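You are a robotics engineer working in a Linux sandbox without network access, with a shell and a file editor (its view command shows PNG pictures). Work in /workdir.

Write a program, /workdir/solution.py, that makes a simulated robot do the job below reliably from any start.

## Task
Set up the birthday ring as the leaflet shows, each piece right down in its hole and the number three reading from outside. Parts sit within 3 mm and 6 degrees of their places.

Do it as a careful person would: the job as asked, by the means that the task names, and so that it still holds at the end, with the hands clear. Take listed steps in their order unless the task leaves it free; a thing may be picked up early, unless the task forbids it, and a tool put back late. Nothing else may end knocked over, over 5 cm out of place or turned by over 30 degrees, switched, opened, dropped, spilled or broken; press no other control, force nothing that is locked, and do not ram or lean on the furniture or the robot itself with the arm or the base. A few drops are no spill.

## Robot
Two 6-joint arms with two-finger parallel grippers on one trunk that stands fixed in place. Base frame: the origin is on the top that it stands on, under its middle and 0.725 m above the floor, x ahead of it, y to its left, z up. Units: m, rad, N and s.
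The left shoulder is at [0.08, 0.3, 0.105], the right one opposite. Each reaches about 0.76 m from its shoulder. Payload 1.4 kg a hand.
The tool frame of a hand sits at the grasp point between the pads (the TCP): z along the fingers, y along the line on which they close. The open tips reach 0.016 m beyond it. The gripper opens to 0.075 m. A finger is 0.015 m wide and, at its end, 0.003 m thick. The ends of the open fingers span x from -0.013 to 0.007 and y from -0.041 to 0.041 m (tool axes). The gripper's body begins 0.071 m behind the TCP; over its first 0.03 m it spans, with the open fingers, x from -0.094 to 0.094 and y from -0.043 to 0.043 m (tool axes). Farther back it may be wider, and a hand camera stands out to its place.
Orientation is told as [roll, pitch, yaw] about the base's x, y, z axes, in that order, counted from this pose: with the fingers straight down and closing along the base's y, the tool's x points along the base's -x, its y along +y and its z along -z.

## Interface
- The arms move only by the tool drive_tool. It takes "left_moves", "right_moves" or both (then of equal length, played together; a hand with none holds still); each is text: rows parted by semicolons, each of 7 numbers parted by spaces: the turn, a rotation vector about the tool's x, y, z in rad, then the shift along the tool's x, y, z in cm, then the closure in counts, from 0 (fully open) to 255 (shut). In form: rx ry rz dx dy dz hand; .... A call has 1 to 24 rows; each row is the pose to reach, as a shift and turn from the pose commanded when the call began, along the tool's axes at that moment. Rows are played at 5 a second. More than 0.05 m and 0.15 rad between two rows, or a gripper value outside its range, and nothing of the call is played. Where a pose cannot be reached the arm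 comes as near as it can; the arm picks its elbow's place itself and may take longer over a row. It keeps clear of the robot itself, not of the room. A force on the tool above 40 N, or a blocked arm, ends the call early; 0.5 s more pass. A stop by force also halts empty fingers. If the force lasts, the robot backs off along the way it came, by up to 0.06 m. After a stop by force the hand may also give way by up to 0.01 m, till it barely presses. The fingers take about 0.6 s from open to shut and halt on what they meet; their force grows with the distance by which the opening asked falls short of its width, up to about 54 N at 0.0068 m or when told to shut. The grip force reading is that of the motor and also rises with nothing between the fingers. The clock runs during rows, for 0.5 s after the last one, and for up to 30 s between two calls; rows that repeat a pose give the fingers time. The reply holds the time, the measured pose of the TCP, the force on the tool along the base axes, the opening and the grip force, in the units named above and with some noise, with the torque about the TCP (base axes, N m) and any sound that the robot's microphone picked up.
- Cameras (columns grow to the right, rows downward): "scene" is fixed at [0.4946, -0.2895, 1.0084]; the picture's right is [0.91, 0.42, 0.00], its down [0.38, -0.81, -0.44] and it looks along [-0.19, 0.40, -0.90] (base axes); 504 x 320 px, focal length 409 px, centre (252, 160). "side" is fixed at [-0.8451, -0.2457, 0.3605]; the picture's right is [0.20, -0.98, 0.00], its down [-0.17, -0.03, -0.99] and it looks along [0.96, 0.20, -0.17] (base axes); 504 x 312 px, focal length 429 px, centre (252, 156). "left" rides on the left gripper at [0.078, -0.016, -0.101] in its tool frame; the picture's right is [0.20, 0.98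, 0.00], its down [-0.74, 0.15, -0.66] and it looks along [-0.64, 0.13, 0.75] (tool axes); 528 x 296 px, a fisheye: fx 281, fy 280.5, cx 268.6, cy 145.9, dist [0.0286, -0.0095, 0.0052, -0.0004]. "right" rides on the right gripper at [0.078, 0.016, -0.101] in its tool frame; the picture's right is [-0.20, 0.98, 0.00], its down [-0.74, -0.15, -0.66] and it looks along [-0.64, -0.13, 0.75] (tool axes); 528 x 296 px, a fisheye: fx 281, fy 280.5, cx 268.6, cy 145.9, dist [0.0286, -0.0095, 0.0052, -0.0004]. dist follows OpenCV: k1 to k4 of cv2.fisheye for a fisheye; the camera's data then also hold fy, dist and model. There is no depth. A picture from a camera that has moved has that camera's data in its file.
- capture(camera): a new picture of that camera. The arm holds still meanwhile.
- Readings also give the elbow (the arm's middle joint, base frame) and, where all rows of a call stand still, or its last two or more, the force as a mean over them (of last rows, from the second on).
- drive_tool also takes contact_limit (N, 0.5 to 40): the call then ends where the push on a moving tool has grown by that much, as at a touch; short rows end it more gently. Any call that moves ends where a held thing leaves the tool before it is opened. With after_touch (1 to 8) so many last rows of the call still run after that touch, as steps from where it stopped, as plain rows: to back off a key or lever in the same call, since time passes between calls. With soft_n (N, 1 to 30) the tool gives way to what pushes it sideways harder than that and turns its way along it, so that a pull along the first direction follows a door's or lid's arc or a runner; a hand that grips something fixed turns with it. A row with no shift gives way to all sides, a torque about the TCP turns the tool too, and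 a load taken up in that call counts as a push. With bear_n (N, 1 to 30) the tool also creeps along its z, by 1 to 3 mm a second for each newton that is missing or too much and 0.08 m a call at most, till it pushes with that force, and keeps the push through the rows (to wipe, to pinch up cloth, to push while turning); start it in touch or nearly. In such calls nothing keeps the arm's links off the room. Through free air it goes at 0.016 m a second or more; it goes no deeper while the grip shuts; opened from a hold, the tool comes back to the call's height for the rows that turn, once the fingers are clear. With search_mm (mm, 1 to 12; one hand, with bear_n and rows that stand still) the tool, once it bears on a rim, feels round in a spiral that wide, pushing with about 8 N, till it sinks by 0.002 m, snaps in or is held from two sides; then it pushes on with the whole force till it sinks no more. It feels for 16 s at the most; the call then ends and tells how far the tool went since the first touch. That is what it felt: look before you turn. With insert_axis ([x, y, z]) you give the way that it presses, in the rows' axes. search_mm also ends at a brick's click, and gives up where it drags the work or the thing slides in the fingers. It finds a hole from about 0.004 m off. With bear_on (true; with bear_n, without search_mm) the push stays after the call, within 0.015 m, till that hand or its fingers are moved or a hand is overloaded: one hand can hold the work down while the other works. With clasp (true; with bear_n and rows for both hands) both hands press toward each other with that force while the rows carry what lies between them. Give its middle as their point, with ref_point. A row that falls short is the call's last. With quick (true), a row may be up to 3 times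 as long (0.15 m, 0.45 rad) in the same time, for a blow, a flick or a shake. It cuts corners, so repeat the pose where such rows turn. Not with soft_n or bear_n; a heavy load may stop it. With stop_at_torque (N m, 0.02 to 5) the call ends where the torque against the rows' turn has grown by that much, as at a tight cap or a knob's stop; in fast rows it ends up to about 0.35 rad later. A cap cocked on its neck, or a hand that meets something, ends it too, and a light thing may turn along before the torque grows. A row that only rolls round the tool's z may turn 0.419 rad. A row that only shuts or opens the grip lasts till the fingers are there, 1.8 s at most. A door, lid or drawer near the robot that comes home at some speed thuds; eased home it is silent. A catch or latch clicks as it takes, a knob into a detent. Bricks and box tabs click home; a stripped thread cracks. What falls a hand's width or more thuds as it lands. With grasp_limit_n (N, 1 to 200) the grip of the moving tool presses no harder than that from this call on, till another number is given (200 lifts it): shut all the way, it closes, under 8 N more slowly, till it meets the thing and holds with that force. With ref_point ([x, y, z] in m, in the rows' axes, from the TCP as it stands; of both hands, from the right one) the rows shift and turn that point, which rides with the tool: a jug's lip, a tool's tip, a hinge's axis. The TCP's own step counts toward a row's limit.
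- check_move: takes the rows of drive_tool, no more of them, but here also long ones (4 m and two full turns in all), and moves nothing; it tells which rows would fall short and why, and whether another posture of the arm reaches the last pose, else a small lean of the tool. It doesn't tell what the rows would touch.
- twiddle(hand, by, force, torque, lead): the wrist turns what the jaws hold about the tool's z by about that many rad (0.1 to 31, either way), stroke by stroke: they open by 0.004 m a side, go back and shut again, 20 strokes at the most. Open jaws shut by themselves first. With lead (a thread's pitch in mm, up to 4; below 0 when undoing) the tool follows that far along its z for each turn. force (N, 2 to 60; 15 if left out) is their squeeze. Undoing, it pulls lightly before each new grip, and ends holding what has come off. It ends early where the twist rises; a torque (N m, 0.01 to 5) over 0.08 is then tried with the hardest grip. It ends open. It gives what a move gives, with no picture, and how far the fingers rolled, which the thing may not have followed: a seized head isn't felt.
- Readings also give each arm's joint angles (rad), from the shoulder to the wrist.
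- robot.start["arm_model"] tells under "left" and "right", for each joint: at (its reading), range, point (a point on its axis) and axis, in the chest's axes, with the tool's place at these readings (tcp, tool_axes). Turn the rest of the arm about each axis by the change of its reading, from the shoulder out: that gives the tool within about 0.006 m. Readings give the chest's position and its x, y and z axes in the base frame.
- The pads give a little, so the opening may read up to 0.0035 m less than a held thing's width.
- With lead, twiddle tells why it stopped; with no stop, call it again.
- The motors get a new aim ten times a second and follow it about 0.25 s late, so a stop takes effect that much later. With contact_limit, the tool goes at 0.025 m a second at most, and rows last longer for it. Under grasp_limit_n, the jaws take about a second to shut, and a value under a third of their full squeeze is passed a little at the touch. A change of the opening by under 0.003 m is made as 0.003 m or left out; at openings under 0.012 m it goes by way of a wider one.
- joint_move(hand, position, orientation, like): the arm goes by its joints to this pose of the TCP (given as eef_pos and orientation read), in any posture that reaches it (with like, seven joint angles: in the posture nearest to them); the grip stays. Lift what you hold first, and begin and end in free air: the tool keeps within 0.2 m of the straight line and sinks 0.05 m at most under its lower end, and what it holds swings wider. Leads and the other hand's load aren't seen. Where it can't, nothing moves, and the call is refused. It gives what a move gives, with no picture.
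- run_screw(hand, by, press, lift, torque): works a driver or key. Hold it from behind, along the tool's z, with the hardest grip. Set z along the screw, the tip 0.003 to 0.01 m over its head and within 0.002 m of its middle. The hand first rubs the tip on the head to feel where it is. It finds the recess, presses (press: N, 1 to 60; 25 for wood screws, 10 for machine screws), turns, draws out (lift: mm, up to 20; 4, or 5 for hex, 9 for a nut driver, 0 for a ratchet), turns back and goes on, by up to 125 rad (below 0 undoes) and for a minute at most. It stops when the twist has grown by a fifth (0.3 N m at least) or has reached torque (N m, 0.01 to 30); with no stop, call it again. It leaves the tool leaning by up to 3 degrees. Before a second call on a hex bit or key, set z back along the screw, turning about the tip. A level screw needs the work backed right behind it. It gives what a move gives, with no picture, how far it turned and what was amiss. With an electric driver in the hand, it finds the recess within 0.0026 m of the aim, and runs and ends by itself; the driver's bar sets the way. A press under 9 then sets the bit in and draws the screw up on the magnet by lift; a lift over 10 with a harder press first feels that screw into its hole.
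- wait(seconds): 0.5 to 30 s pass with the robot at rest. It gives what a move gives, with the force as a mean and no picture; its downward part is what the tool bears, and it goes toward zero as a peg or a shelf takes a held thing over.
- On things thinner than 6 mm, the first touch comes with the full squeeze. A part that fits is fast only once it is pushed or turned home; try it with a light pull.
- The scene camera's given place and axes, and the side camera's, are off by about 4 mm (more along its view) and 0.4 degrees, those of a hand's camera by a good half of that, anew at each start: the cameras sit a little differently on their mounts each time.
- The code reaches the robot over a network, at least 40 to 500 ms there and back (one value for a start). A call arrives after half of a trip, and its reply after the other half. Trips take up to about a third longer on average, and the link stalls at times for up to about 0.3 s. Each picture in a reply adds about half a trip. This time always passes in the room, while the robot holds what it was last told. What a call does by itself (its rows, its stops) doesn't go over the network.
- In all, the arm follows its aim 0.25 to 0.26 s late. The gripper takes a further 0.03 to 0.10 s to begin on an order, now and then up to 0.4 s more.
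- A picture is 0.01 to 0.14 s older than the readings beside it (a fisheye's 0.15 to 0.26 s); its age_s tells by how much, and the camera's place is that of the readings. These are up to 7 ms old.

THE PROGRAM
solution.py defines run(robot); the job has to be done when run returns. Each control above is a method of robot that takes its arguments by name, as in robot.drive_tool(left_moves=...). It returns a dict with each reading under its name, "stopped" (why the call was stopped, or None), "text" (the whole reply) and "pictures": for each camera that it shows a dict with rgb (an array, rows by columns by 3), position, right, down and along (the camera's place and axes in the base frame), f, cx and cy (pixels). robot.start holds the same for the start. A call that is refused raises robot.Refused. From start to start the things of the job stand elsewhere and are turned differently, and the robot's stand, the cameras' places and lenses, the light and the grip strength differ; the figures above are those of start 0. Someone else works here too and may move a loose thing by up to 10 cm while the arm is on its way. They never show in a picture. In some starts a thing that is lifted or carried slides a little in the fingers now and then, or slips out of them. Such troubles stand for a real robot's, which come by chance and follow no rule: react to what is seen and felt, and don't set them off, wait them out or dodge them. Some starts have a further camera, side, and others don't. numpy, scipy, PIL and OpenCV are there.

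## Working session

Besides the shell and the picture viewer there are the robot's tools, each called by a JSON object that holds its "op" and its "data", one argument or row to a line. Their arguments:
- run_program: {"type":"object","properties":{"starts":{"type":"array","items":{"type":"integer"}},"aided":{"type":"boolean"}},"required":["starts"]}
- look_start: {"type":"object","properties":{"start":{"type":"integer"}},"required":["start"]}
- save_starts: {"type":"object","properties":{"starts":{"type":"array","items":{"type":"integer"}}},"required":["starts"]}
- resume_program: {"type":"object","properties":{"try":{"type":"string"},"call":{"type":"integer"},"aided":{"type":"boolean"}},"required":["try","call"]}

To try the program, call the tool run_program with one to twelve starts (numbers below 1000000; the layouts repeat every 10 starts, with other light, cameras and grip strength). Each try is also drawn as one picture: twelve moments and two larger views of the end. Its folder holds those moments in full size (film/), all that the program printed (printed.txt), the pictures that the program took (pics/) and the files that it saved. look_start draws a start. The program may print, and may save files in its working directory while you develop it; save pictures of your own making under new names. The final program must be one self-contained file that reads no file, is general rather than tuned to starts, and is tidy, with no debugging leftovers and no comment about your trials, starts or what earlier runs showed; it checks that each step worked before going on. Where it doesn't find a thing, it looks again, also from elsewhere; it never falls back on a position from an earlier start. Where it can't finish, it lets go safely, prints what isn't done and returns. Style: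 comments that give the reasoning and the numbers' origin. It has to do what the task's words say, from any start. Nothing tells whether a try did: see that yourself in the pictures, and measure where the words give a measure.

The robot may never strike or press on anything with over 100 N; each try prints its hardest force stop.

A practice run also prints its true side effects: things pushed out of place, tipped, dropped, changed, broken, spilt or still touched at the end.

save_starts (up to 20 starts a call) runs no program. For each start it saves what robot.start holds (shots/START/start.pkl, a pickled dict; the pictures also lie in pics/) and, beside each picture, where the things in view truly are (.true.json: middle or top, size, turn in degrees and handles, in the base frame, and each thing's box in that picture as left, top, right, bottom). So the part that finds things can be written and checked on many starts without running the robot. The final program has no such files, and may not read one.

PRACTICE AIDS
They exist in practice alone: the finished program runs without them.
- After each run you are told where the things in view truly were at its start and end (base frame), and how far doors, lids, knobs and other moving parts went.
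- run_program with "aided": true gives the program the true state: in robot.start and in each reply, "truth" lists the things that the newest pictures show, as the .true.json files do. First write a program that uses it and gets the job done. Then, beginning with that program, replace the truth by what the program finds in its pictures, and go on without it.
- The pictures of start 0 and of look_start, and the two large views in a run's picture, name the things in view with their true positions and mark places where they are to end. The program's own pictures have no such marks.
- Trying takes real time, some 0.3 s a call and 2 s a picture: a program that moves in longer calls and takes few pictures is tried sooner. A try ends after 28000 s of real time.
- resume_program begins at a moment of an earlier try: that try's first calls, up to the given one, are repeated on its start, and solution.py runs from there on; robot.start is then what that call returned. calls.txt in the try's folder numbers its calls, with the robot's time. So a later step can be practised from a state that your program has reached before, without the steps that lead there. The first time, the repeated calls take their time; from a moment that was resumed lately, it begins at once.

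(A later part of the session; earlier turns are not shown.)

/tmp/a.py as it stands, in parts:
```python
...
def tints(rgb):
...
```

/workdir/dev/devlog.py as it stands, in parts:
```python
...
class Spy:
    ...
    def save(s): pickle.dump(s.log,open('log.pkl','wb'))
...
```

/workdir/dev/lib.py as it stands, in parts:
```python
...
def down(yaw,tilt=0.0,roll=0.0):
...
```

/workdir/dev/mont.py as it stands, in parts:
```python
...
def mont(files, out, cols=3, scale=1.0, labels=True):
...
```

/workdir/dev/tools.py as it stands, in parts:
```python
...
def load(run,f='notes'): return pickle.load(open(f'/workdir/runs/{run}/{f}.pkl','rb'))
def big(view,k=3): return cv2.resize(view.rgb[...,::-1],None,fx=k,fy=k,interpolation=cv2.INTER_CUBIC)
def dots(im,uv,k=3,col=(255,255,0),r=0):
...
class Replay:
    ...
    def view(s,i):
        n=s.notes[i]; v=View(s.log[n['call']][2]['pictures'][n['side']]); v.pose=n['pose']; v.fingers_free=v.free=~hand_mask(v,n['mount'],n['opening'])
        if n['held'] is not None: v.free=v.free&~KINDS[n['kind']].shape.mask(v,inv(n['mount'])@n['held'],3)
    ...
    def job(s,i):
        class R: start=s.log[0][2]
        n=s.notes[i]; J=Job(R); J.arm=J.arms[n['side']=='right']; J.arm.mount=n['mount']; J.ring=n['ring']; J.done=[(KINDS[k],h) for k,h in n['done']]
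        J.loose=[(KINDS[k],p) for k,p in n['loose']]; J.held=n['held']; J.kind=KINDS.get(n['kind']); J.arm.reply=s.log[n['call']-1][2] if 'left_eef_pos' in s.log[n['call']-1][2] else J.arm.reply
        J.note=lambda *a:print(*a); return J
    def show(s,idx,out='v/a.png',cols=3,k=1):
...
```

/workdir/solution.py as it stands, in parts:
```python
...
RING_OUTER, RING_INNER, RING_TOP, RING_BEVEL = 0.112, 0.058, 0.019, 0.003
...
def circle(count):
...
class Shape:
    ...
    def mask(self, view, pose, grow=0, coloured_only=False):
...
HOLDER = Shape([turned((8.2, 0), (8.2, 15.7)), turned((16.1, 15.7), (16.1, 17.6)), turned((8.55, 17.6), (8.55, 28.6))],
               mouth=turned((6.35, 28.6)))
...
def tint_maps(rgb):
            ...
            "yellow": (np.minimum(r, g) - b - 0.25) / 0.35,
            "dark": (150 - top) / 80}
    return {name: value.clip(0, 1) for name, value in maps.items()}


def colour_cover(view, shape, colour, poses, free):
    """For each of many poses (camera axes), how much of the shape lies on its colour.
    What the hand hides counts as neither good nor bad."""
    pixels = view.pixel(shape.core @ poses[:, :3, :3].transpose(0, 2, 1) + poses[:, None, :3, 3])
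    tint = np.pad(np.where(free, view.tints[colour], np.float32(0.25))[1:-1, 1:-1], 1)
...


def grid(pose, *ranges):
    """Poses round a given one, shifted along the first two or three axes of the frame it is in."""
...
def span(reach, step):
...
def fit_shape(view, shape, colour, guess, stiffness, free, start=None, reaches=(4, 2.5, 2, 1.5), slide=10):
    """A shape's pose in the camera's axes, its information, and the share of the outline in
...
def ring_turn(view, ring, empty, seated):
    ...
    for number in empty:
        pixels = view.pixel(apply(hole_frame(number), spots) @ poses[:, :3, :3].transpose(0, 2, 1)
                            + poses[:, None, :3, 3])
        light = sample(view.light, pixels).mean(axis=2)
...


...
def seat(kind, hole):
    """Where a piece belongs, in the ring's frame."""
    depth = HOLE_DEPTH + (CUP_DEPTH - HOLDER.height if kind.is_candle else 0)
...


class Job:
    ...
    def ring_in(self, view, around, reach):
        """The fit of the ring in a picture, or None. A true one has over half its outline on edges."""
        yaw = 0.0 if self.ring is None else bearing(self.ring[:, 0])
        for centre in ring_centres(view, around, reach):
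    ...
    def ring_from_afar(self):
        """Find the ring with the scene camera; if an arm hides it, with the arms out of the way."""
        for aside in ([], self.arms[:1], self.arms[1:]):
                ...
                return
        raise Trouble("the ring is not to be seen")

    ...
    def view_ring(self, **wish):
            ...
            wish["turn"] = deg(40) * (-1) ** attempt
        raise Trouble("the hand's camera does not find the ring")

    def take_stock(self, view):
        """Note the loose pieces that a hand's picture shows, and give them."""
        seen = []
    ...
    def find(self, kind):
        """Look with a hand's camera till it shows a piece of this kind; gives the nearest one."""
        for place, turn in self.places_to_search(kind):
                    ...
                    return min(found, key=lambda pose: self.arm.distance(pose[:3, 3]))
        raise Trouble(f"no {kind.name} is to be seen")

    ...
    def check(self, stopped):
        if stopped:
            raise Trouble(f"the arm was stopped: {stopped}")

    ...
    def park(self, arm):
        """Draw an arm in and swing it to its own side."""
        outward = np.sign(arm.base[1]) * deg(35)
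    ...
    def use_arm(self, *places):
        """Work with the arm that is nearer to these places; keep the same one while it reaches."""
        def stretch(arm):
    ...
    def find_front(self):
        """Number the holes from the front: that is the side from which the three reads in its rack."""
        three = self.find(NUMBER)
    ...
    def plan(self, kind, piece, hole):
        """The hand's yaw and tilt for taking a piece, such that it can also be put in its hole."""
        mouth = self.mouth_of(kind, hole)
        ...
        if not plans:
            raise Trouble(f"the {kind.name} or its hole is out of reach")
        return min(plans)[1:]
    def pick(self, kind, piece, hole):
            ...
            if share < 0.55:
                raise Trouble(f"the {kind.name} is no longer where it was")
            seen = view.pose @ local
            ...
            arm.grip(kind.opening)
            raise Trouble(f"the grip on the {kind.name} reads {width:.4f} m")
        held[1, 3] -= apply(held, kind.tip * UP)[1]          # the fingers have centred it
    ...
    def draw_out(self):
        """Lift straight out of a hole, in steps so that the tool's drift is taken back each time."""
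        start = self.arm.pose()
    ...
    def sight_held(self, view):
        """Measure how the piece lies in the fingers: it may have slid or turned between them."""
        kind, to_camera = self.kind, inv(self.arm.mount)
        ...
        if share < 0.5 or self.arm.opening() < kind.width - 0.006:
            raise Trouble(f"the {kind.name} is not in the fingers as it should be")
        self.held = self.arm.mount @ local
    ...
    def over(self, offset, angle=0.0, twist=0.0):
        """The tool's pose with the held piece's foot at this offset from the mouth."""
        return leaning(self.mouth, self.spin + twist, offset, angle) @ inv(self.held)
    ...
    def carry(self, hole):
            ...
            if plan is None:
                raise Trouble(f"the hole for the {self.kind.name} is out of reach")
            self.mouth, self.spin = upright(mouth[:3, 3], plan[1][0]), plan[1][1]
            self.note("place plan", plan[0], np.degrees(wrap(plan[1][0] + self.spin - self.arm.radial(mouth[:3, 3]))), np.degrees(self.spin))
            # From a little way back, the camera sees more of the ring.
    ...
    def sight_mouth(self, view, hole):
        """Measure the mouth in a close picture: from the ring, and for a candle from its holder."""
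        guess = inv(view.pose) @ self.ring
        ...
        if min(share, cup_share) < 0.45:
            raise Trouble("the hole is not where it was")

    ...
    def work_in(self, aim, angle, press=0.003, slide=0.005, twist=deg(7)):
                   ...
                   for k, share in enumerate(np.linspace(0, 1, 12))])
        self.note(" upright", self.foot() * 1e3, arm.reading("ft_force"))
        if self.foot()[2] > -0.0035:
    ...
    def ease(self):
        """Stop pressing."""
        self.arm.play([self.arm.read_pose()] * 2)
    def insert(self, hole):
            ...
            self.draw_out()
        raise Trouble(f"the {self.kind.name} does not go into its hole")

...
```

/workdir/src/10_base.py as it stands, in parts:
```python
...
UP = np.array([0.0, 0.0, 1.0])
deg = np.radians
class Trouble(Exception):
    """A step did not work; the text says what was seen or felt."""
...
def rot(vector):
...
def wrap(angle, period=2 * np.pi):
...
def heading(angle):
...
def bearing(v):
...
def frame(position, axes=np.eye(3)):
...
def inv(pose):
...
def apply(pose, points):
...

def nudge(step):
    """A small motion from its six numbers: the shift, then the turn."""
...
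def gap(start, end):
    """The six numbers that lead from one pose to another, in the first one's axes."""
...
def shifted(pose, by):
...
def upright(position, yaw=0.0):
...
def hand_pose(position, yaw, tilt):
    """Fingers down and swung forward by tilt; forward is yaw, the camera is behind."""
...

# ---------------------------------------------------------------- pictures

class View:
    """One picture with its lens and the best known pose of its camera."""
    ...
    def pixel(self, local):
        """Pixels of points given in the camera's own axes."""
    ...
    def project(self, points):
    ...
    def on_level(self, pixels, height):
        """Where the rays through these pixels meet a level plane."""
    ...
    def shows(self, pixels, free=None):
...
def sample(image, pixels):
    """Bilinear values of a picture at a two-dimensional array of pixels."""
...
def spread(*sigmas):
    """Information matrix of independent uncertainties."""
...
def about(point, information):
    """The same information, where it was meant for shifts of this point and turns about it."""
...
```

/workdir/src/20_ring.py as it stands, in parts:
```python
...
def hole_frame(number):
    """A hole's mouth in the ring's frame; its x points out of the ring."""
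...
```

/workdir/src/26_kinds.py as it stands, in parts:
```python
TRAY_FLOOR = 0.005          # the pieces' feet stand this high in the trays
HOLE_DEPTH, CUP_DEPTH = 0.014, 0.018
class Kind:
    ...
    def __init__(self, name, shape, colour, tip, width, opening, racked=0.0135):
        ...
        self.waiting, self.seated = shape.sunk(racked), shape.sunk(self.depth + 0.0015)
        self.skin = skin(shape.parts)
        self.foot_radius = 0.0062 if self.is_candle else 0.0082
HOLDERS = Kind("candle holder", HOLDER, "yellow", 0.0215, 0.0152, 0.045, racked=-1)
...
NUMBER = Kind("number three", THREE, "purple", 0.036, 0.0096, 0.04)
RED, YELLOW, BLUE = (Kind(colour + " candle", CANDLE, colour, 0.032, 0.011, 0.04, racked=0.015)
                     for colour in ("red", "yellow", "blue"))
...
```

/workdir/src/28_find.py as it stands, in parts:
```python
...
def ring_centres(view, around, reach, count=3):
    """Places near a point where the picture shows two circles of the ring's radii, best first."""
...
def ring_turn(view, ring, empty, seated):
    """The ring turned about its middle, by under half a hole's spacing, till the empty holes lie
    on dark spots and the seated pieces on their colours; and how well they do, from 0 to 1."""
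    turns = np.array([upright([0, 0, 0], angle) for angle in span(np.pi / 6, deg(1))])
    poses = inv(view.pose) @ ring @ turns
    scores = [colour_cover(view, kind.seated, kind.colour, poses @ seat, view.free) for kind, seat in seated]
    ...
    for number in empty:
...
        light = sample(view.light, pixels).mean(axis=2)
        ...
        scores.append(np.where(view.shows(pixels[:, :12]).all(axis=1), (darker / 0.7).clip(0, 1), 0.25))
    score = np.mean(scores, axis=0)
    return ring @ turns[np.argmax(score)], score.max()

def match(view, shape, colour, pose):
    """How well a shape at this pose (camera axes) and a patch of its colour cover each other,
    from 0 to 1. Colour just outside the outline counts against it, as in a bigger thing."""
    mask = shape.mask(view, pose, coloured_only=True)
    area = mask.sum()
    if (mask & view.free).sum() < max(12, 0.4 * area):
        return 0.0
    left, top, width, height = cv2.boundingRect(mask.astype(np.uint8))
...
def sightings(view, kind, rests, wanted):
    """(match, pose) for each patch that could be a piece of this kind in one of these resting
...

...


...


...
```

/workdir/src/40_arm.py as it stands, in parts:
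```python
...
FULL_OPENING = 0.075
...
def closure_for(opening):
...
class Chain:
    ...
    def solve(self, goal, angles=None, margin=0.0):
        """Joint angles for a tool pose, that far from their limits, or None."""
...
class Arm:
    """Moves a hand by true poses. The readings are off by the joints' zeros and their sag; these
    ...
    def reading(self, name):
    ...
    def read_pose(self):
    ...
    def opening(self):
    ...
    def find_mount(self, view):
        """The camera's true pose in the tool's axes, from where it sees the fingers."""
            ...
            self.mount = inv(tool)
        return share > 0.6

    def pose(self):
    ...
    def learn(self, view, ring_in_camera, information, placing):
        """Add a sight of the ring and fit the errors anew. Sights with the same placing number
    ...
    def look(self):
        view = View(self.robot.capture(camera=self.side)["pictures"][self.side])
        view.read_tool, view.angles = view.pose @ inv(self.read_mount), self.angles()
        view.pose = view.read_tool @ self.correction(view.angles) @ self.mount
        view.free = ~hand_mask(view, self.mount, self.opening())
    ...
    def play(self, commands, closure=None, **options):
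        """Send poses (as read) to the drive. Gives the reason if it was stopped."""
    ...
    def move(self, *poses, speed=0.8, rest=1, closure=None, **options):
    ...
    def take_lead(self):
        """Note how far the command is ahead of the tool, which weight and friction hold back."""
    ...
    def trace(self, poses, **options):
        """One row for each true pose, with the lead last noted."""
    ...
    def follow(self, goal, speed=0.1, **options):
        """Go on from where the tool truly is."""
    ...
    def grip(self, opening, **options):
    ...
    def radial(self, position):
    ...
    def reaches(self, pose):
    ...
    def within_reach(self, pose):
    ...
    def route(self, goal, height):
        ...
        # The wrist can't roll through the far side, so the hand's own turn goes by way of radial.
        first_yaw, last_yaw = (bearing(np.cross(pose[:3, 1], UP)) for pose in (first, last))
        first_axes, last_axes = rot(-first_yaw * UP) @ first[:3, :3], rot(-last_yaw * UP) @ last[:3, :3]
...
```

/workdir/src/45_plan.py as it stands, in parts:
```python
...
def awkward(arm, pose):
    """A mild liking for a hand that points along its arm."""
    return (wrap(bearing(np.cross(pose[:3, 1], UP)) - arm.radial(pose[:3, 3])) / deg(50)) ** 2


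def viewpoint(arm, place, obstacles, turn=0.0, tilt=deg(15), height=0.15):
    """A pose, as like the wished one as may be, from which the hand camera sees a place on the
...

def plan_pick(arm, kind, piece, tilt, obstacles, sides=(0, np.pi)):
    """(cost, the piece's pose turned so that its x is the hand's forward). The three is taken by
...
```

View /workdir/v/a.png

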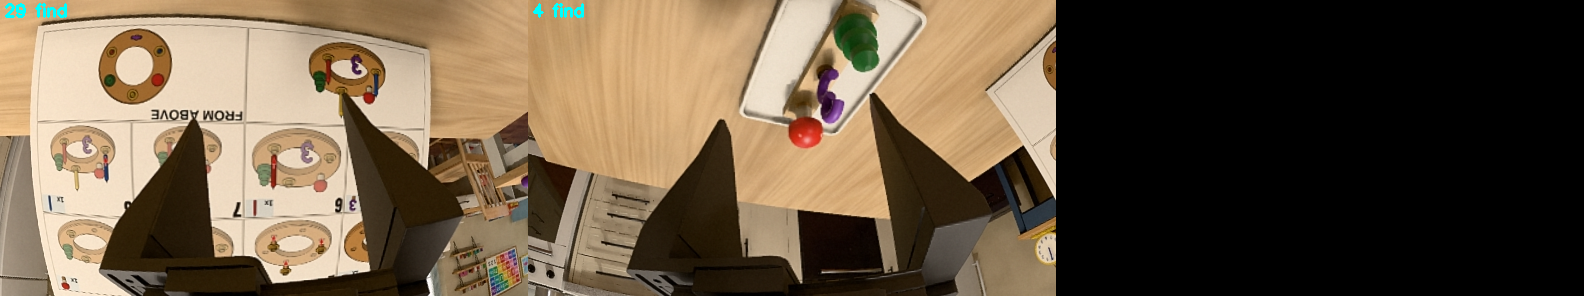

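```bash
cd /workdir && python3 - <<'E'
p='src/27_fit.py'; s=open(p).read()
s=s.replace('''            "dark": (150 - top) / 80}''','''            "white": np.minimum((smooth.min(axis=2) / (top + 1) - 0.72) / 0.08, (top - 110) / 40),
            "dark": (150 - top) / 80}''')
open(p,'w').write(s)
p='src/28_find.py'; s=open(p).read()
s+='''

# The leaflet is a board 0.42 m wide that leans back; it faces its -y, with its foot on its x axis.
LEAFLET_WIDTH, LEAFLET_SLOPE = 0.42, np.array([0.0, 0.16, 0.265])


def on_leaflet(across, up):
    return np.array([a * LEAFLET_WIDTH * heading(0) + u * LEAFLET_SLOPE for a, u in product(across, up)])


def find_leaflet(view, ring):
    """The pose of the big white board that faces the ring, or None."""
    inside = on_leaflet(np.linspace(-0.47, 0.47, 9), np.linspace(0.03, 0.97, 7))
    outside = np.vstack([on_leaflet(np.linspace(-0.5, 0.5, 12), [-0.06]), on_leaflet([-0.55, 0.55], np.r_[0:1:6j])])
    # The print is closed over; what lies beyond the picture counts as neither white nor not.
    white = cv2.morphologyEx(view.tints["white"], cv2.MORPH_CLOSE, np.ones((7, 7), np.uint8))
    white = np.pad(white[1:-1, 1:-1], 1, constant_values=0.5)
    best_score, best_pose = 0.3, None
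    for yaw in deg(np.r_[0:360:5]):
        poses = inv(view.pose) @ upright(ring[:3, 3], yaw) @ grid(np.eye(4), span(0.25, 0.015), 0.3 + span(0.15, 0.01))
        score = sum(sign * sample(white, view.pixel(each(poses, points))).mean(axis=1)
                    for sign, points in ((1, inside), (-0.7, outside)))
        if score.max() > best_score:
            best_score, best_pose = score.max(), view.pose @ poses[np.argmax(score)]
    return best_pose
'''
s=s.replace('''        pixels = view.pixel(apply(hole_frame(number), spots) @ poses[:, :3, :3].transpose(0, 2, 1)
                            + poses[:, None, :3, 3])''','''        pixels = view.pixel(each(poses @ hole_frame(number), spots))''')
open(p,'w').write(s)
p='src/27_fit.py'; s=open(p).read()
s=s.replace("shape.core @ poses[:, :3, :3].transpose(0, 2, 1) + poses[:, None, :3, 3]","each(poses, shape.core)")
open(p,'w').write(s)
p='src/10_base.py'; s=open(p).read()
s=s.replace('''def nudge(step):''','''def each(poses, points):
    """The points at each of many poses."""
    return points @ poses[:, :3, :3].transpose(0, 2, 1) + poses[:, None, :3, 3]


def nudge(step):''')
open(p,'w').write(s)
E
cat > /tmp/m.py <<'E'
exec(open('dev/tools.py').read())
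import json,time
ss=[0,1,2,3,4,5,6,7,8,10,11,12,13,14,15,16,17,19]; ims=[]
for s in ss:
    st=pickle.load(open(f'shots/{s}/start.pkl','rb')); T=json.load(open(f'shots/{s}/pics/000_scene.true.json'))['things']
    v=View(st['pictures']['scene']); r=[t for t in T if t['name']=='birthday ring'][0]; l=[t for t in T if 'leaflet' in t['name']][0]
    L=upright([*l['centre'][:2],0],deg(l['yaw']+180))@frame([0,-.0965,0])
    t0=time.time(); P=find_leaflet(v,upright([*r['centre'][:2],0])); dt=time.time()-t0
    if np.linalg.norm(L[:2,3]-r['centre'][:2])>.35: L=upright([*l['centre'][:2],0],deg(l['yaw']))@frame([0,-.0965,0])
    print(s,round(dt,1),None if P is None else gap(L,P)*[1e3,1e3,1e3,1,1,57.3],apply(inv(L),np.array(r['centre']))*1e3)
    im=big(v,1); e=np.vstack([on_leaflet(np.r_[-.5:.5:40j],[0,1]),on_leaflet([-.5,.5],np.r_[0:1:30j])]); dots(im,v.project(apply(L,e)),1,(0,0,255),1)
    if P is not None: dots(im,v.project(apply(P,e)),1,(255,255,0),1)
    ims.append(im)
mont([ims[i] for i in (0,1,3,5,7,8,10,14,17)],'v/a.png',3)
E
python3 /tmp/m.py
```

```text
0 0.2 [ 3.34 -1.12  0.   -0.   -0.    3.  ] [ -60.04 -224.75   10.  ]
1 0.3 [-13.95 -16.23   0.    -0.     0.    -2.  ] [ -81.24 -224.01   10.  ]
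2 0.2 [-1.74 -0.62  0.    0.   -0.   -0.  ] [  73.26 -250.62   10.  ]
3 0.2 [ 3.69 -1.84  0.    0.   -0.    2.  ] [  56.34 -220.13   10.  ]
4 0.3 [12.41 15.7   0.   -0.   -0.    1.  ] [  46.77 -233.73   10.  ]
5 0.3 [ 5.08  0.46 -0.    0.   -0.    3.  ] [-149.23 -207.9    10.  ]
6 0.3 [  1.42 -11.17   0.     0.    -0.     1.  ] [  35.25 -230.61   10.  ]
7 0.3 [ 7.37 -3.32 -0.   -0.   -0.    2.  ] [ -88.84 -256.83   10.  ]
8 0.2 [-5.31 -7.68 -0.    0.   -0.   -1.  ] [ -84.66 -256.34   10.  ]
10 0.3 [ 3.34 -1.12  0.    0.   -0.    3.  ] [ -60.04 -224.75   10.  ]
11 0.2 [-13.25   3.76   0.     0.    -0.    -2.  ] [ -81.24 -224.01   10.  ]
12 0.2 [335.39 -64.64   0.     0.     0.   -60.  ] [  73.26 -250.62   10.  ]
13 0.2 [ 3.69 -1.84  0.   -0.   -0.    2.  ] [  56.34 -220.13   10.  ]
14 0.2 [-26.97   1.98   0.    -0.     0.    -4.  ] [  46.77 -233.73   10.  ]
15 0.2 [-6.63  7.25 -0.    0.    0.   -2.  ] [-149.23 -207.9    10.  ]
16 0.3 [ 1.24 -1.17 -0.   -0.    0.    1.  ] [  35.25 -230.61   10.  ]
17 0.2 [ 0.19  8.87  0.   -0.    0.   -3.  ] [ -88.84 -256.83   10.  ]
19 0.2 [-10.63  -3.24  -0.    -0.     0.     0.  ] [  19.37 -233.24   10.  ]
```

View /workdir/v/a.png

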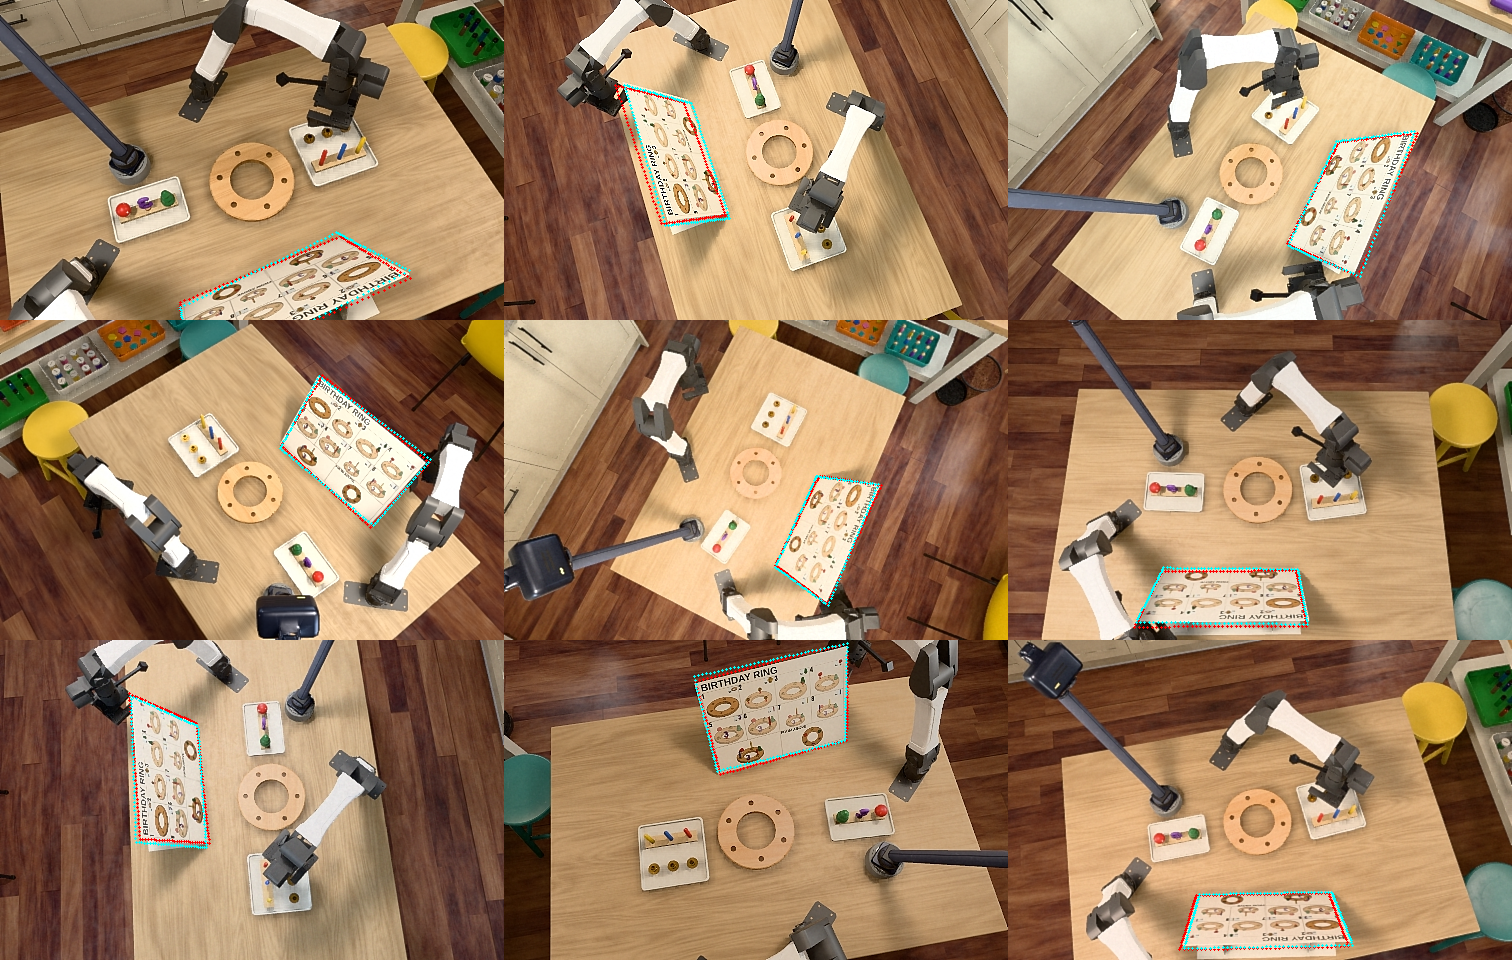

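```bash
cd /workdir && python3 - <<'E'
p='src/27_fit.py'; s=open(p).read()
s=s.replace('''            "white": np.minimum((smooth.min(axis=2) / (top + 1) - 0.72) / 0.08, (top - 110) / 40),\n''','')
open(p,'w').write(s)
p='src/28_find.py'; s=open(p).read()
s=s.replace('''    # The print is closed over; what lies beyond the picture counts as neither white nor not.
    white = cv2.morphologyEx(view.tints["white"], cv2.MORPH_CLOSE, np.ones((7, 7), np.uint8))
    white = np.pad(white[1:-1, 1:-1], 1, constant_values=0.5)
    best_score, best_pose = 0.3, None
''','''    # Under any colour cast, paper is far less saturated than the table round the ring.
    top = view.light.max(axis=2)
    saturation = np.log((top + 0.01) / (view.light.min(axis=2) + 0.01))
    round_ring = view.project(ring[:3, 3] + 0.14 * circle(60))[None]
    white = (4 - 5 * saturation / np.median(sample(saturation, round_ring))).clip(0, 1)
    white *= top > 0.5 * np.median(sample(top, round_ring))
    # The print is closed over; what lies beyond the picture may or may not be white.
    white = cv2.morphologyEx(white, cv2.MORPH_CLOSE, np.ones((7, 7), np.uint8))
    white = np.pad(white[1:-1, 1:-1], 1, constant_values=0.3)
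    best_score, best_pose = 0.4, None
''')
s=s.replace('''    """The ring turned about its middle, by under half a hole's spacing, till the empty holes lie
    on dark spots and the seated pieces on their colours; and how well they do, from 0 to 1."""
    turns = np.array([upright([0, 0, 0], angle) for angle in span(np.pi / 6, deg(1))])
''','''    """The ring turned about its middle, as little as will do, till the empty holes lie on dark
    spots and the seated pieces on their colours; and how well they do, from 0 to 1."""
    angles = span(np.pi, deg(1))
    turns = np.array([upright([0, 0, 0], angle) for angle in angles])
''')
s=s.replace('''    score = np.mean(scores, axis=0)
''','''    score = np.mean(scores, axis=0) - 0.1 * np.abs(angles)
''')
s=s.replace('''    mask = shape.mask(view, pose, coloured_only=True)
    area = mask.sum()
    if (mask & view.free).sum() < max(12, 0.4 * area):
''','''    mask = shape.mask(view, pose, coloured_only=True)
    area = mask.sum()
    if area < 12 or view.shows(view.pixel(apply(pose, shape.core))).mean() < 0.6:
''')
open(p,'w').write(s)

p='src/45_plan.py'; s=open(p).read()
i=s.index("def viewpoint"); j=s.index("def plan_pick")
s=s[:i]+'''def viewpoint(arm, hand, place, obstacles, turn=0.0, tilt=deg(15)):
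    """A pose, as like the wished one as may be, from which the hand camera sees a place on the
    table clear of the fingers: 27 degrees off the tool's axis, where their tips lie at 34."""
    options = []
    for turned_by, tilted, height in product(TURNS[1::2], deg([0, 5, 15, 25, 35]), (0.15, 0.18)):
        yaw = arm.radial(place) + turned_by
        pose = hand_pose(height * UP, yaw, tilted)
        eye = (pose @ arm.mount)[:3, 3]
        pose = shifted(pose, (place - eye) * [1, 1, 0] - eye[2] * np.tan(tilted + deg(27)) * heading(yaw))
        cost = ((turned_by - turn) / deg(30)) ** 2 + ((tilted - tilt) / deg(12)) ** 2 + 10 * height
        near = min(0.035, obstacles.query(apply(pose, hand), distance_upper_bound=0.035)[0].min())
        options.append((cost + ((0.035 - near) / 0.006) ** 3, [pose], pose))
    found = best(arm, [option for option in options if option[0] < 40])
    return found and found[1:]


'''+s[j:]
s=s.replace("    return found and found[1:]\n","    return None if found is None else found[1]\n")
i=s.index("def plan_pick"); 
s=s[:i]+'''def plan_pick(arm, kind, piece, tilt, obstacles, yaws, twist=0.0):
    """(cost, the hand's yaw) for taking hold of an upright piece, and twisting it if need be."""
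    hand, options = arm.skin(kind.opening), []
    place = piece[:3, 3]
    for yaw in yaws:
        poses = [upright(place + rise * UP, yaw + turn) @ grasp(kind, tilt)
                 for rise, turn in ((0, 0), (0.025, 0), (0, twist), (0.035, 0))]
        cost = crowding(arm, hand, poses[:3], place + 0.015 * UP, obstacles)
        options.append((cost + awkward(arm, poses[0]), poses, yaw))
    return best(arm, options)


def leaning(mouth, spin, offset, angle=0.0):
    """A piece's pose with its foot at an offset from a mouth, leaning so that the foot's high
    side is toward the mouth's x, and spun about its own axis."""
    return mouth @ frame(offset, rot([0, -angle, 0]) @ rot(spin * UP))


def plan_place(arm, kind, held, hole, obstacles):
    """(cost, (the mouth's turn from the hole's frame, the piece's spin)) for a held piece. It leans
    toward the camera or away from it. The three is to face out of the ring; where the wrist can't
    roll so far, it goes in askew and is turned with a new grip."""
    hand, options = arm.skin(kind.width + 0.02), []
    place = hole[:3, 3]
    ahead = forward(inv(held))
    if kind.is_round:
        facings = [(arm.radial(place) + turn - ahead - bearing(hole[:, 0]), 0) for turn in TURNS]
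    else:
        facings = [(np.pi / 2 + deg(askew), 2 * abs(askew)) for askew in (0, 25, -25, 45, -45, 65, -65)]
    for (facing, cost), side in product(facings, (0, np.pi)):
        turn, spin = facing + ahead + side, -ahead - side
        poses = [leaning(hole @ upright([0, 0, 0], turn), spin, height * UP, angle) @ inv(held)
                 for height, angle in ((0, LEAN), (-kind.depth, 0), (0.025, LEAN))]
        cost += crowding(arm, hand, poses[:2], place, obstacles) + awkward(arm, poses[1])
        options.append((cost, poses, (turn, spin)))
    return best(arm, options)
'''
s=s.replace("wrap(bearing(np.cross(pose[:3, 1], UP)) - arm.radial","wrap(forward(pose) - arm.radial")
open(p,'w').write(s)
p='src/10_base.py'; s=open(p).read()
s=s.replace('''

# ---------------------------------------------------------------- pictures''','''

def forward(hand):
    """The yaw of a hand's pose."""
    return bearing(np.cross(hand[:3, 1], UP))


# ---------------------------------------------------------------- pictures''')
open(p,'w').write(s)
p='src/40_arm.py'; s=open(p).read()
s=s.replace("first_yaw, last_yaw = (bearing(np.cross(pose[:3, 1], UP)) for pose in (first, last))","first_yaw, last_yaw = forward(first), forward(last)")
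open(p,'w').write(s)
p='src/26_kinds.py'; s=open(p).read()
s=s.replace("        self.skin = skin","        # Glare takes the colour off most of a brass holder; the others match half and more.\n        self.least_match = 0.2 if shape is HOLDER else 0.5\n        self.skin = skin")
open(p,'w').write(s)
E
python3 /tmp/m.py | cut -c1-70
cat > src/50_job.py <<'E'


# ---------------------------------------------------------------- what is where

# How well a piece's pose is known before a fit (m, rad), where it stands loose.
STANDING = spread(0.008, 0.008, 0.004, deg(1.5), deg(1.5), deg(15))


def seat(kind, hole):
    """Where a piece belongs, in the ring's frame."""
    depth = HOLE_DEPTH + (CUP_DEPTH - HOLDER.height if kind.is_candle else 0)
    return hole_frame(hole) @ upright(-depth * UP, np.pi / 2)


def apart(first, second):
    """The level distance between two places."""
    return np.linalg.norm((first - second)[:2])


class Table:
    """What the cameras have shown of the things on the table."""

    def __init__(self, arms):
        self.arms = arms
        self.ring = self.leaflet = None
        self.done = []              # the steps (kind, hole) whose piece is in the ring
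        self.loose = []             # (kind, pose) of the other pieces, as a hand camera last saw them

    def mouth(self, kind, hole):
        """The opening that takes a piece: a hole of the ring, or the cup of the holder in it."""
        return self.ring @ hole_frame(hole) @ frame((HOLDER.height - HOLE_DEPTH) * kind.is_candle * UP)

    def seats(self):
        return [(kind, seat(kind, hole)) for kind, hole in self.done]

    def seated(self):
        return [(kind, self.ring @ pose) for kind, pose in self.seats()]

    def empty_holes(self):
        return sorted(set(range(6)) - {hole for _, hole in self.done})

    def obstacles(self, working, but=None):
        """Everything that a hand has to keep clear of, but for what stands at one place."""
        clouds = [apply(pose, kind.skin) for kind, pose in self.loose + self.seated()
                  if but is None or apart(pose[:3, 3], but) > 0.015]
        clouds += [MAST] + [ARM_FOOT + arm.base for arm in self.arms]
        clouds += [apply(arm.pose(), arm.skin(FULL_OPENING)) for arm in self.arms if arm is not working]
        if self.leaflet is not None:
            clouds.append(apply(self.leaflet, on_leaflet(np.r_[-0.55:0.55:45j], np.r_[0:1:30j])))
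        return cKDTree(np.vstack(clouds))

    def in_range(self, place):
        """Could a piece be here? What shows on or behind the leaflet is print."""
        if self.leaflet is not None:
            across, behind, _ = apply(inv(self.leaflet), place)
            if abs(across) < 0.3 + behind and behind > -0.01:
                return False
        return place[0] > -0.1 and any(0.1 < arm.distance(place) < 0.62 for arm in self.arms)

    def unhidden(self, view, place, things):
        """The part of a picture where neither the hand nor one of these things hides a place."""
        free, eye = view.free.copy(), view.pose[:3, 3]
        for kind, pose in things:
            if apart(pose[:3, 3], place) > 0.015 and apart(pose[:3, 3], eye) < apart(place, eye):
                free &= ~kind.seated.mask(view, inv(view.pose) @ pose, 2)
        return free

    def fit_ring(self, view, guess, reaches=(8, 5, 3, 2, 2)):
        pose, free = inv(view.pose) @ guess, view.free.copy()
        for kind, place in self.seats():
            free &= ~kind.seated.mask(view, pose @ place, 4)
        return fit_ring(view, pose, self.empty_holes(), free, reaches)

    def find_ring(self, view, around, reach):
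        """The fit of the ring in a picture, or None. A true one has over half its outline on
        edges, other round things a third."""
        yaw = 0.0 if self.ring is None else bearing(self.ring[:, 0])
        for centre in ring_centres(view, around, reach):
            guess, score = ring_turn(view, upright(centre, yaw), self.empty_holes(), self.seats())
            fit = self.fit_ring(view, guess, (8, 5, 3, 2, 2) if view.fisheye else (3, 2, 2))
            if score > 0.3 and fit[2] > 0.55:
                return fit
        return None

    def candidates(self, view, kind):
        """(match, pose) of what looks like a loose piece of this kind, the best first."""
        def wanted(place):
            return (self.in_range(place) and apart(place, view.pose[:3, 3]) < (0.4 if view.fisheye else np.inf)
                    and all(apart(place, pose[:3, 3]) > 0.025 for other, pose in self.seated()
                            if other.colour == kind.colour))

        rests = [(kind.waiting, upright(TRAY_FLOOR * UP, yaw)) for yaw in ([0] if kind.is_round else deg(np.r_[0:360:20]))]
        return [entry for entry in sightings(view, kind, rests, wanted)[:6] if entry[0] > 0.7 * kind.least_match]

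    def take_stock(self, view):
        """Note the loose pieces that a hand's picture shows, and give them."""
        seen, to_camera = [], inv(view.pose)
        for kind in dict(step for step in STEPS if step not in self.done):
            for _, pose in self.candidates(view, kind):
                local, _, share = fit_shape(view, kind.waiting, kind.colour, to_camera @ pose, STANDING, view.free)
                pose = view.pose @ local
                # True pieces have 0.7 of their outline and more on edges, look-alikes under 0.6.
                if (share > 0.66 and match(view, kind.waiting, kind.colour, local) > kind.least_match
                        and all(apart(pose[:3, 3], place[:3, 3]) > 0.02 for other, place in seen if other is kind)):
                    seen.append((kind, pose))

        def still_there(kind, pose):
            if any(other is kind and apart(pose[:3, 3], place[:3, 3]) < 0.025 for other, place in seen):
                return False
            hidden = view.shows(view.project(apply(pose, kind.waiting.core))).mean() < 0.8
            nearby = to_camera @ grid(pose, span(0.012, 0.004), span(0.012, 0.004))
            return hidden or colour_cover(view, kind.waiting, kind.colour, nearby, view.free).max() > 0.15

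        self.loose = seen + [entry for entry in self.loose if still_there(*entry)]
        return seen

    def off_seat(self, view, ring, kind, hole):
        """How a piece lies off its seat (six numbers), or None where the picture doesn't show it.
        The ring's pose is in the camera's axes."""
        right = ring @ seat(kind, hole)
        free = self.unhidden(view, (view.pose @ right)[:3, 3], self.seated())
        if view.shows(view.pixel(apply(right, kind.seated.core)), free).mean() < 0.6:
            return None
        # It may stand higher in its hole, and the three may face any way.
        yaws = [0] if kind.is_round else deg(np.r_[-180:180:10])
        guesses = np.array([right @ upright(rise * UP, yaw) for rise in np.r_[0:0.016:0.002] for yaw in yaws])
        guess = guesses[np.argmax(colour_cover(view, kind.seated, kind.colour, guesses, free))]
        stiffness = spread(0.001, 0.001, 0.005, deg(2), deg(2), deg(10))
        fits = [fit_shape(view, kind.seated, kind.colour, start, stiffness, free, slide=4) for start in (right, guess)]
        local, _, share = fits[fits[1][2] > fits[0][2] + 0.1]
        off = gap(right, local)
        off[5] *= not kind.is_round
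        note("seat", kind.name, round(share, 2), off[:3] * 1e3, np.degrees(off[3:]))
        return off if share > 0.55 else None


# ---------------------------------------------------------------- the job

# A seated candle with its wick is the tallest thing on the table, 0.115 m. The arm sags up to 1 cm.
CARRY_HEIGHT = 0.135
# Where the foot is aimed, try by try, from the middle of the hole (mm, toward its high side and across).
AIMS = [(1.2, 0), (1.2, 0), (2.4, 0), (1.2, 1.2), (1.2, -1.2), (0, 0), (2.4, 1.2), (2.4, -1.2), (3.6, 0), (-1, 0)]
TWIST = deg(3.5)


class Job:
    def __init__(self, robot):
        self.robot = robot
        self.arms = [Arm(robot, side) for side in ("left", "right")]
        self.table = Table(self.arms)
        self.arm = None                         # the one that works
        self.placing = 0                        # counts up whenever the ring has moved
        self.kind = self.held = None            # what the hand holds, and its pose in the tool's axes
        self.mouth = self.turn = self.spin = None

    # ---- getting about

    def check(self, stopped):
        if stopped:
            raise Trouble(f"the arm was stopped: {stopped}")

    def travel(self, goal, opening=None):
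        hang = FINGERTIP[2] + (0 if self.held is None else self.kind.tip)
        closure = None if opening is None else closure_for(opening)
        self.check(self.arm.move(*self.arm.route(goal, CARRY_HEIGHT + hang), rest=2, closure=closure))

    def go_look(self, place, **wish):
        """Take the hand's camera to where it sees a place; false if there is no such pose."""
        hand = self.arm.skin(FULL_OPENING)
        if self.held is not None:
            hand = np.vstack([hand, apply(self.held, self.kind.skin)])
        pose = viewpoint(self.arm, hand, place, self.table.obstacles(self.arm), **wish)
        if pose is not None:
            self.travel(pose, FULL_OPENING if self.held is None else None)
        return pose is not None

    def park(self, arm):
        """Draw an arm in and swing it to its own side."""
        outward = np.sign(arm.base[1]) * deg(35)
        goal = hand_pose(arm.base + 0.26 * heading(outward) + 0.19 * UP, outward, deg(15))
        self.check(arm.move(*arm.route(goal, goal[2, 3])))

    def use_arm(self, *places):
        """Work with the arm that is nearer to these places; keep the same one while it reaches."""
        def stretch(arm):
            return max(arm.distance(place) for place in places)

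        if self.arm is None or stretch(self.arm) > 0.57:
            self.arm = min(self.arms, key=stretch)
        for arm in self.arms:
            if arm is not self.arm and any(apart(arm.pose()[:3, 3], place) < 0.2 for place in places):
                self.park(arm)
        if not self.arm.sights:
            self.calibrate()

    def calibrate(self):
        """The fingers tell where the camera sits. Four sights of the ring, from postures as unlike
        as may be, tell the joints' errors."""
        for turn, tilt in ((0, 15), (-60, 5), (50, 15), (0, 0)):
            self.view_ring(turn=deg(turn), tilt=deg(tilt))

    # ---- looking

    def look(self):
        view = self.arm.look()
        view.past_fingers = view.free
        if self.held is not None:
            view.free = view.free & ~self.kind.shape.mask(view, inv(self.arm.mount) @ self.held, 3)
        return view

    def scene(self):
        return View(self.robot.capture(camera="scene")["pictures"]["scene"])

    def ring_from_afar(self):
        """Find the ring with the scene camera; if an arm hides it, with the arms out of the way."""
        table = self.table
        for arm in [None] + sorted(self.arms, key=lambda arm: arm is not self.arm):
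            if arm:
                self.park(arm)
            view = self.scene()
            fit = table.find_ring(view, [0.3, 0], 0.6)
            if fit:
                # That camera judges distance poorly; the table's level gives it better.
                middle = view.on_level(view.pixel(apply(fit[0], RING_TOP * UP)), RING_TOP)
                table.ring = upright(middle * [1, 1, 0], bearing((view.pose @ fit[0])[:, 0]))
                if table.leaflet is None:
                    table.leaflet = find_leaflet(view, table.ring)
                self.placing += 1
                return
        raise Trouble("the ring is not to be seen")

    def view_ring(self, turn=0.0, tilt=deg(5)):
        """Look at the whole ring with the working hand, and learn from it. Gives the picture
        and the ring's pose in its camera's axes."""
        table = self.table
        for aside in deg([0, 40, -40]):
            if self.go_look(table.ring[:3, 3], turn=turn + aside, tilt=tilt):
                view = self.look()
                fit = table.find_ring(view, table.ring[:3, 3], 0.13)
                if fit:
                    moved = gap(table.ring, view.pose @ fit[0])
                    note("ring", round(fit[2], 2), moved[:3] * 1e3, np.degrees(moved[3:]))
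                    # A calibrated arm sees it within 4 mm of where it was, any arm within 35.
                    limit = 0.004 if len(self.arm.sights) >= 4 else 0.035
                    self.placing += np.linalg.norm(moved[:2]) > limit or abs(moved[5]) > limit / RING_OUTER
                    table.ring = self.arm.learn(view, fit[0], fit[1], self.placing)
                    return view, fit[0]
            self.ring_from_afar()
        raise Trouble("the hand's camera does not find the ring")

    def places_to_search(self, kind):
        """(place, the hand's turn): where the piece was last seen, what looks like it from afar,
        these again from other sides, and then all round the ring."""
        table = self.table
        places = sorted((pose[:3, 3] for other, pose in table.loose if other is kind), key=self.arm.distance)
        yield from product(places, [0.0])
        for hidden in (False, True):
            if hidden:
                self.park(self.arm)
            view = self.scene()
            # The small pieces hardly show from afar, but they share a tray with two bright candles.
            for other in [kind] + [BLUE, RED] * (kind.is_candle or kind is HOLDERS):
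                for _, pose in table.candidates(view, other)[:2]:
                    if all(apart(pose[:3, 3], place) > 0.04 for place in places):
                        places.append(pose[:3, 3])
                        yield pose[:3, 3], 0.0
        yield from product(places, deg([50, -50]))
        for distance, turn in product((0.42, 0.27), deg([0, 30, -30, 60, -60])):
            place = self.arm.base + distance * heading(self.arm.radial(table.ring[:3, 3]) + turn)
            if table.in_range(place):
                yield place, 0.0

    def find(self, kind):
        """Look with a hand's camera till it shows a piece of this kind; gives the nearest one."""
        for place, turn in self.places_to_search(kind):
            self.use_arm(place, self.table.ring[:3, 3])
            if self.go_look(place, turn=turn):
                found = [pose for other, pose in self.table.take_stock(self.look()) if other is kind]
                if found:
                    return min(found, key=lambda pose: self.arm.distance(pose[:3, 3]))
        raise Trouble(f"no {kind.name} is to be seen")

    def find_front(self):
        """Number the holes from the front: that is the side from which the three reads in its rack."""
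        table = self.table
        three = self.find(NUMBER)
        # Seen edge on, it could be taken for its mirror image: look at its face or its back.
        turn = wrap(bearing(three[:, 1]) - self.arm.radial(three[:3, 3]), np.pi)
        if abs(turn) > deg(50) and self.go_look(three[:3, 3], turn=turn):
            three = next((pose for kind, pose in table.take_stock(self.look()) if kind is NUMBER), three)
        holes = np.round(wrap(bearing(-three[:, 1]) - bearing(table.ring[:, 0])) / (np.pi / 3))
        table.ring = table.ring @ upright([0, 0, 0], holes * np.pi / 3)
        self.placing += 1

    # ---- taking a piece

    def hand_yaws(self, kind, piece):
        """A round piece can be taken from any side; the three by its faces."""
        return self.arm.radial(piece[:3, 3]) + TURNS if kind.is_round else bearing(piece[:, 0]) + np.array([0, np.pi])

    def plan(self, kind, piece, hole):
        """The hand's yaw and tilt for taking a piece, such that it can also be put in its hole."""
        mouth = self.table.mouth(kind, hole)
        round_piece, round_hole = (self.table.obstacles(self.arm, but=pose[:3, 3]) for pose in (piece, mouth))
        yaws, plans = self.hand_yaws(kind, piece), []
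        for tilt, choice in product(deg([10, 15, 20, 25, 30]), [yaws] if kind.is_round else yaws[:, None]):
            pick = plan_pick(self.arm, kind, piece, tilt, round_piece, choice)
            if pick:
                held = inv(upright(piece[:3, 3], pick[1]) @ grasp(kind, tilt)) @ piece
                place = plan_place(self.arm, kind, held, mouth, round_hole)
                if place:
                    plans.append((pick[0] + place[0] + ((tilt - deg(15)) / deg(7)) ** 2, pick[1], tilt))
        if not plans:
            raise Trouble(f"the {kind.name} or its hole is out of reach")
        note("plan", round(min(plans)[0], 1), np.degrees([wrap(min(plans)[1] - self.arm.radial(piece[:3, 3])), min(plans)[2]]))
        return min(plans)[1:]

    def take_hold(self, kind, shape, piece, yaw, tilt):
        """Come down on an upright piece in stages, looking at it anew from each, and grip it."""
        arm = self.arm
        piece = upright(piece[:3, 3], yaw if kind.is_round else bearing(piece[:, 0]))
        hand = upright([0, 0, 0], yaw - bearing(piece[:, 0])) @ grasp(kind, tilt)
        rise = max(0.04, kind.shape.height + 0.012 - kind.tip)
        self.travel(arm.within_reach(shifted(piece @ hand, rise * UP - 0.015 * heading(yaw))), kind.opening)
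        for height in (0.022, 0, 0, 0, 0, None):
            view = self.look()
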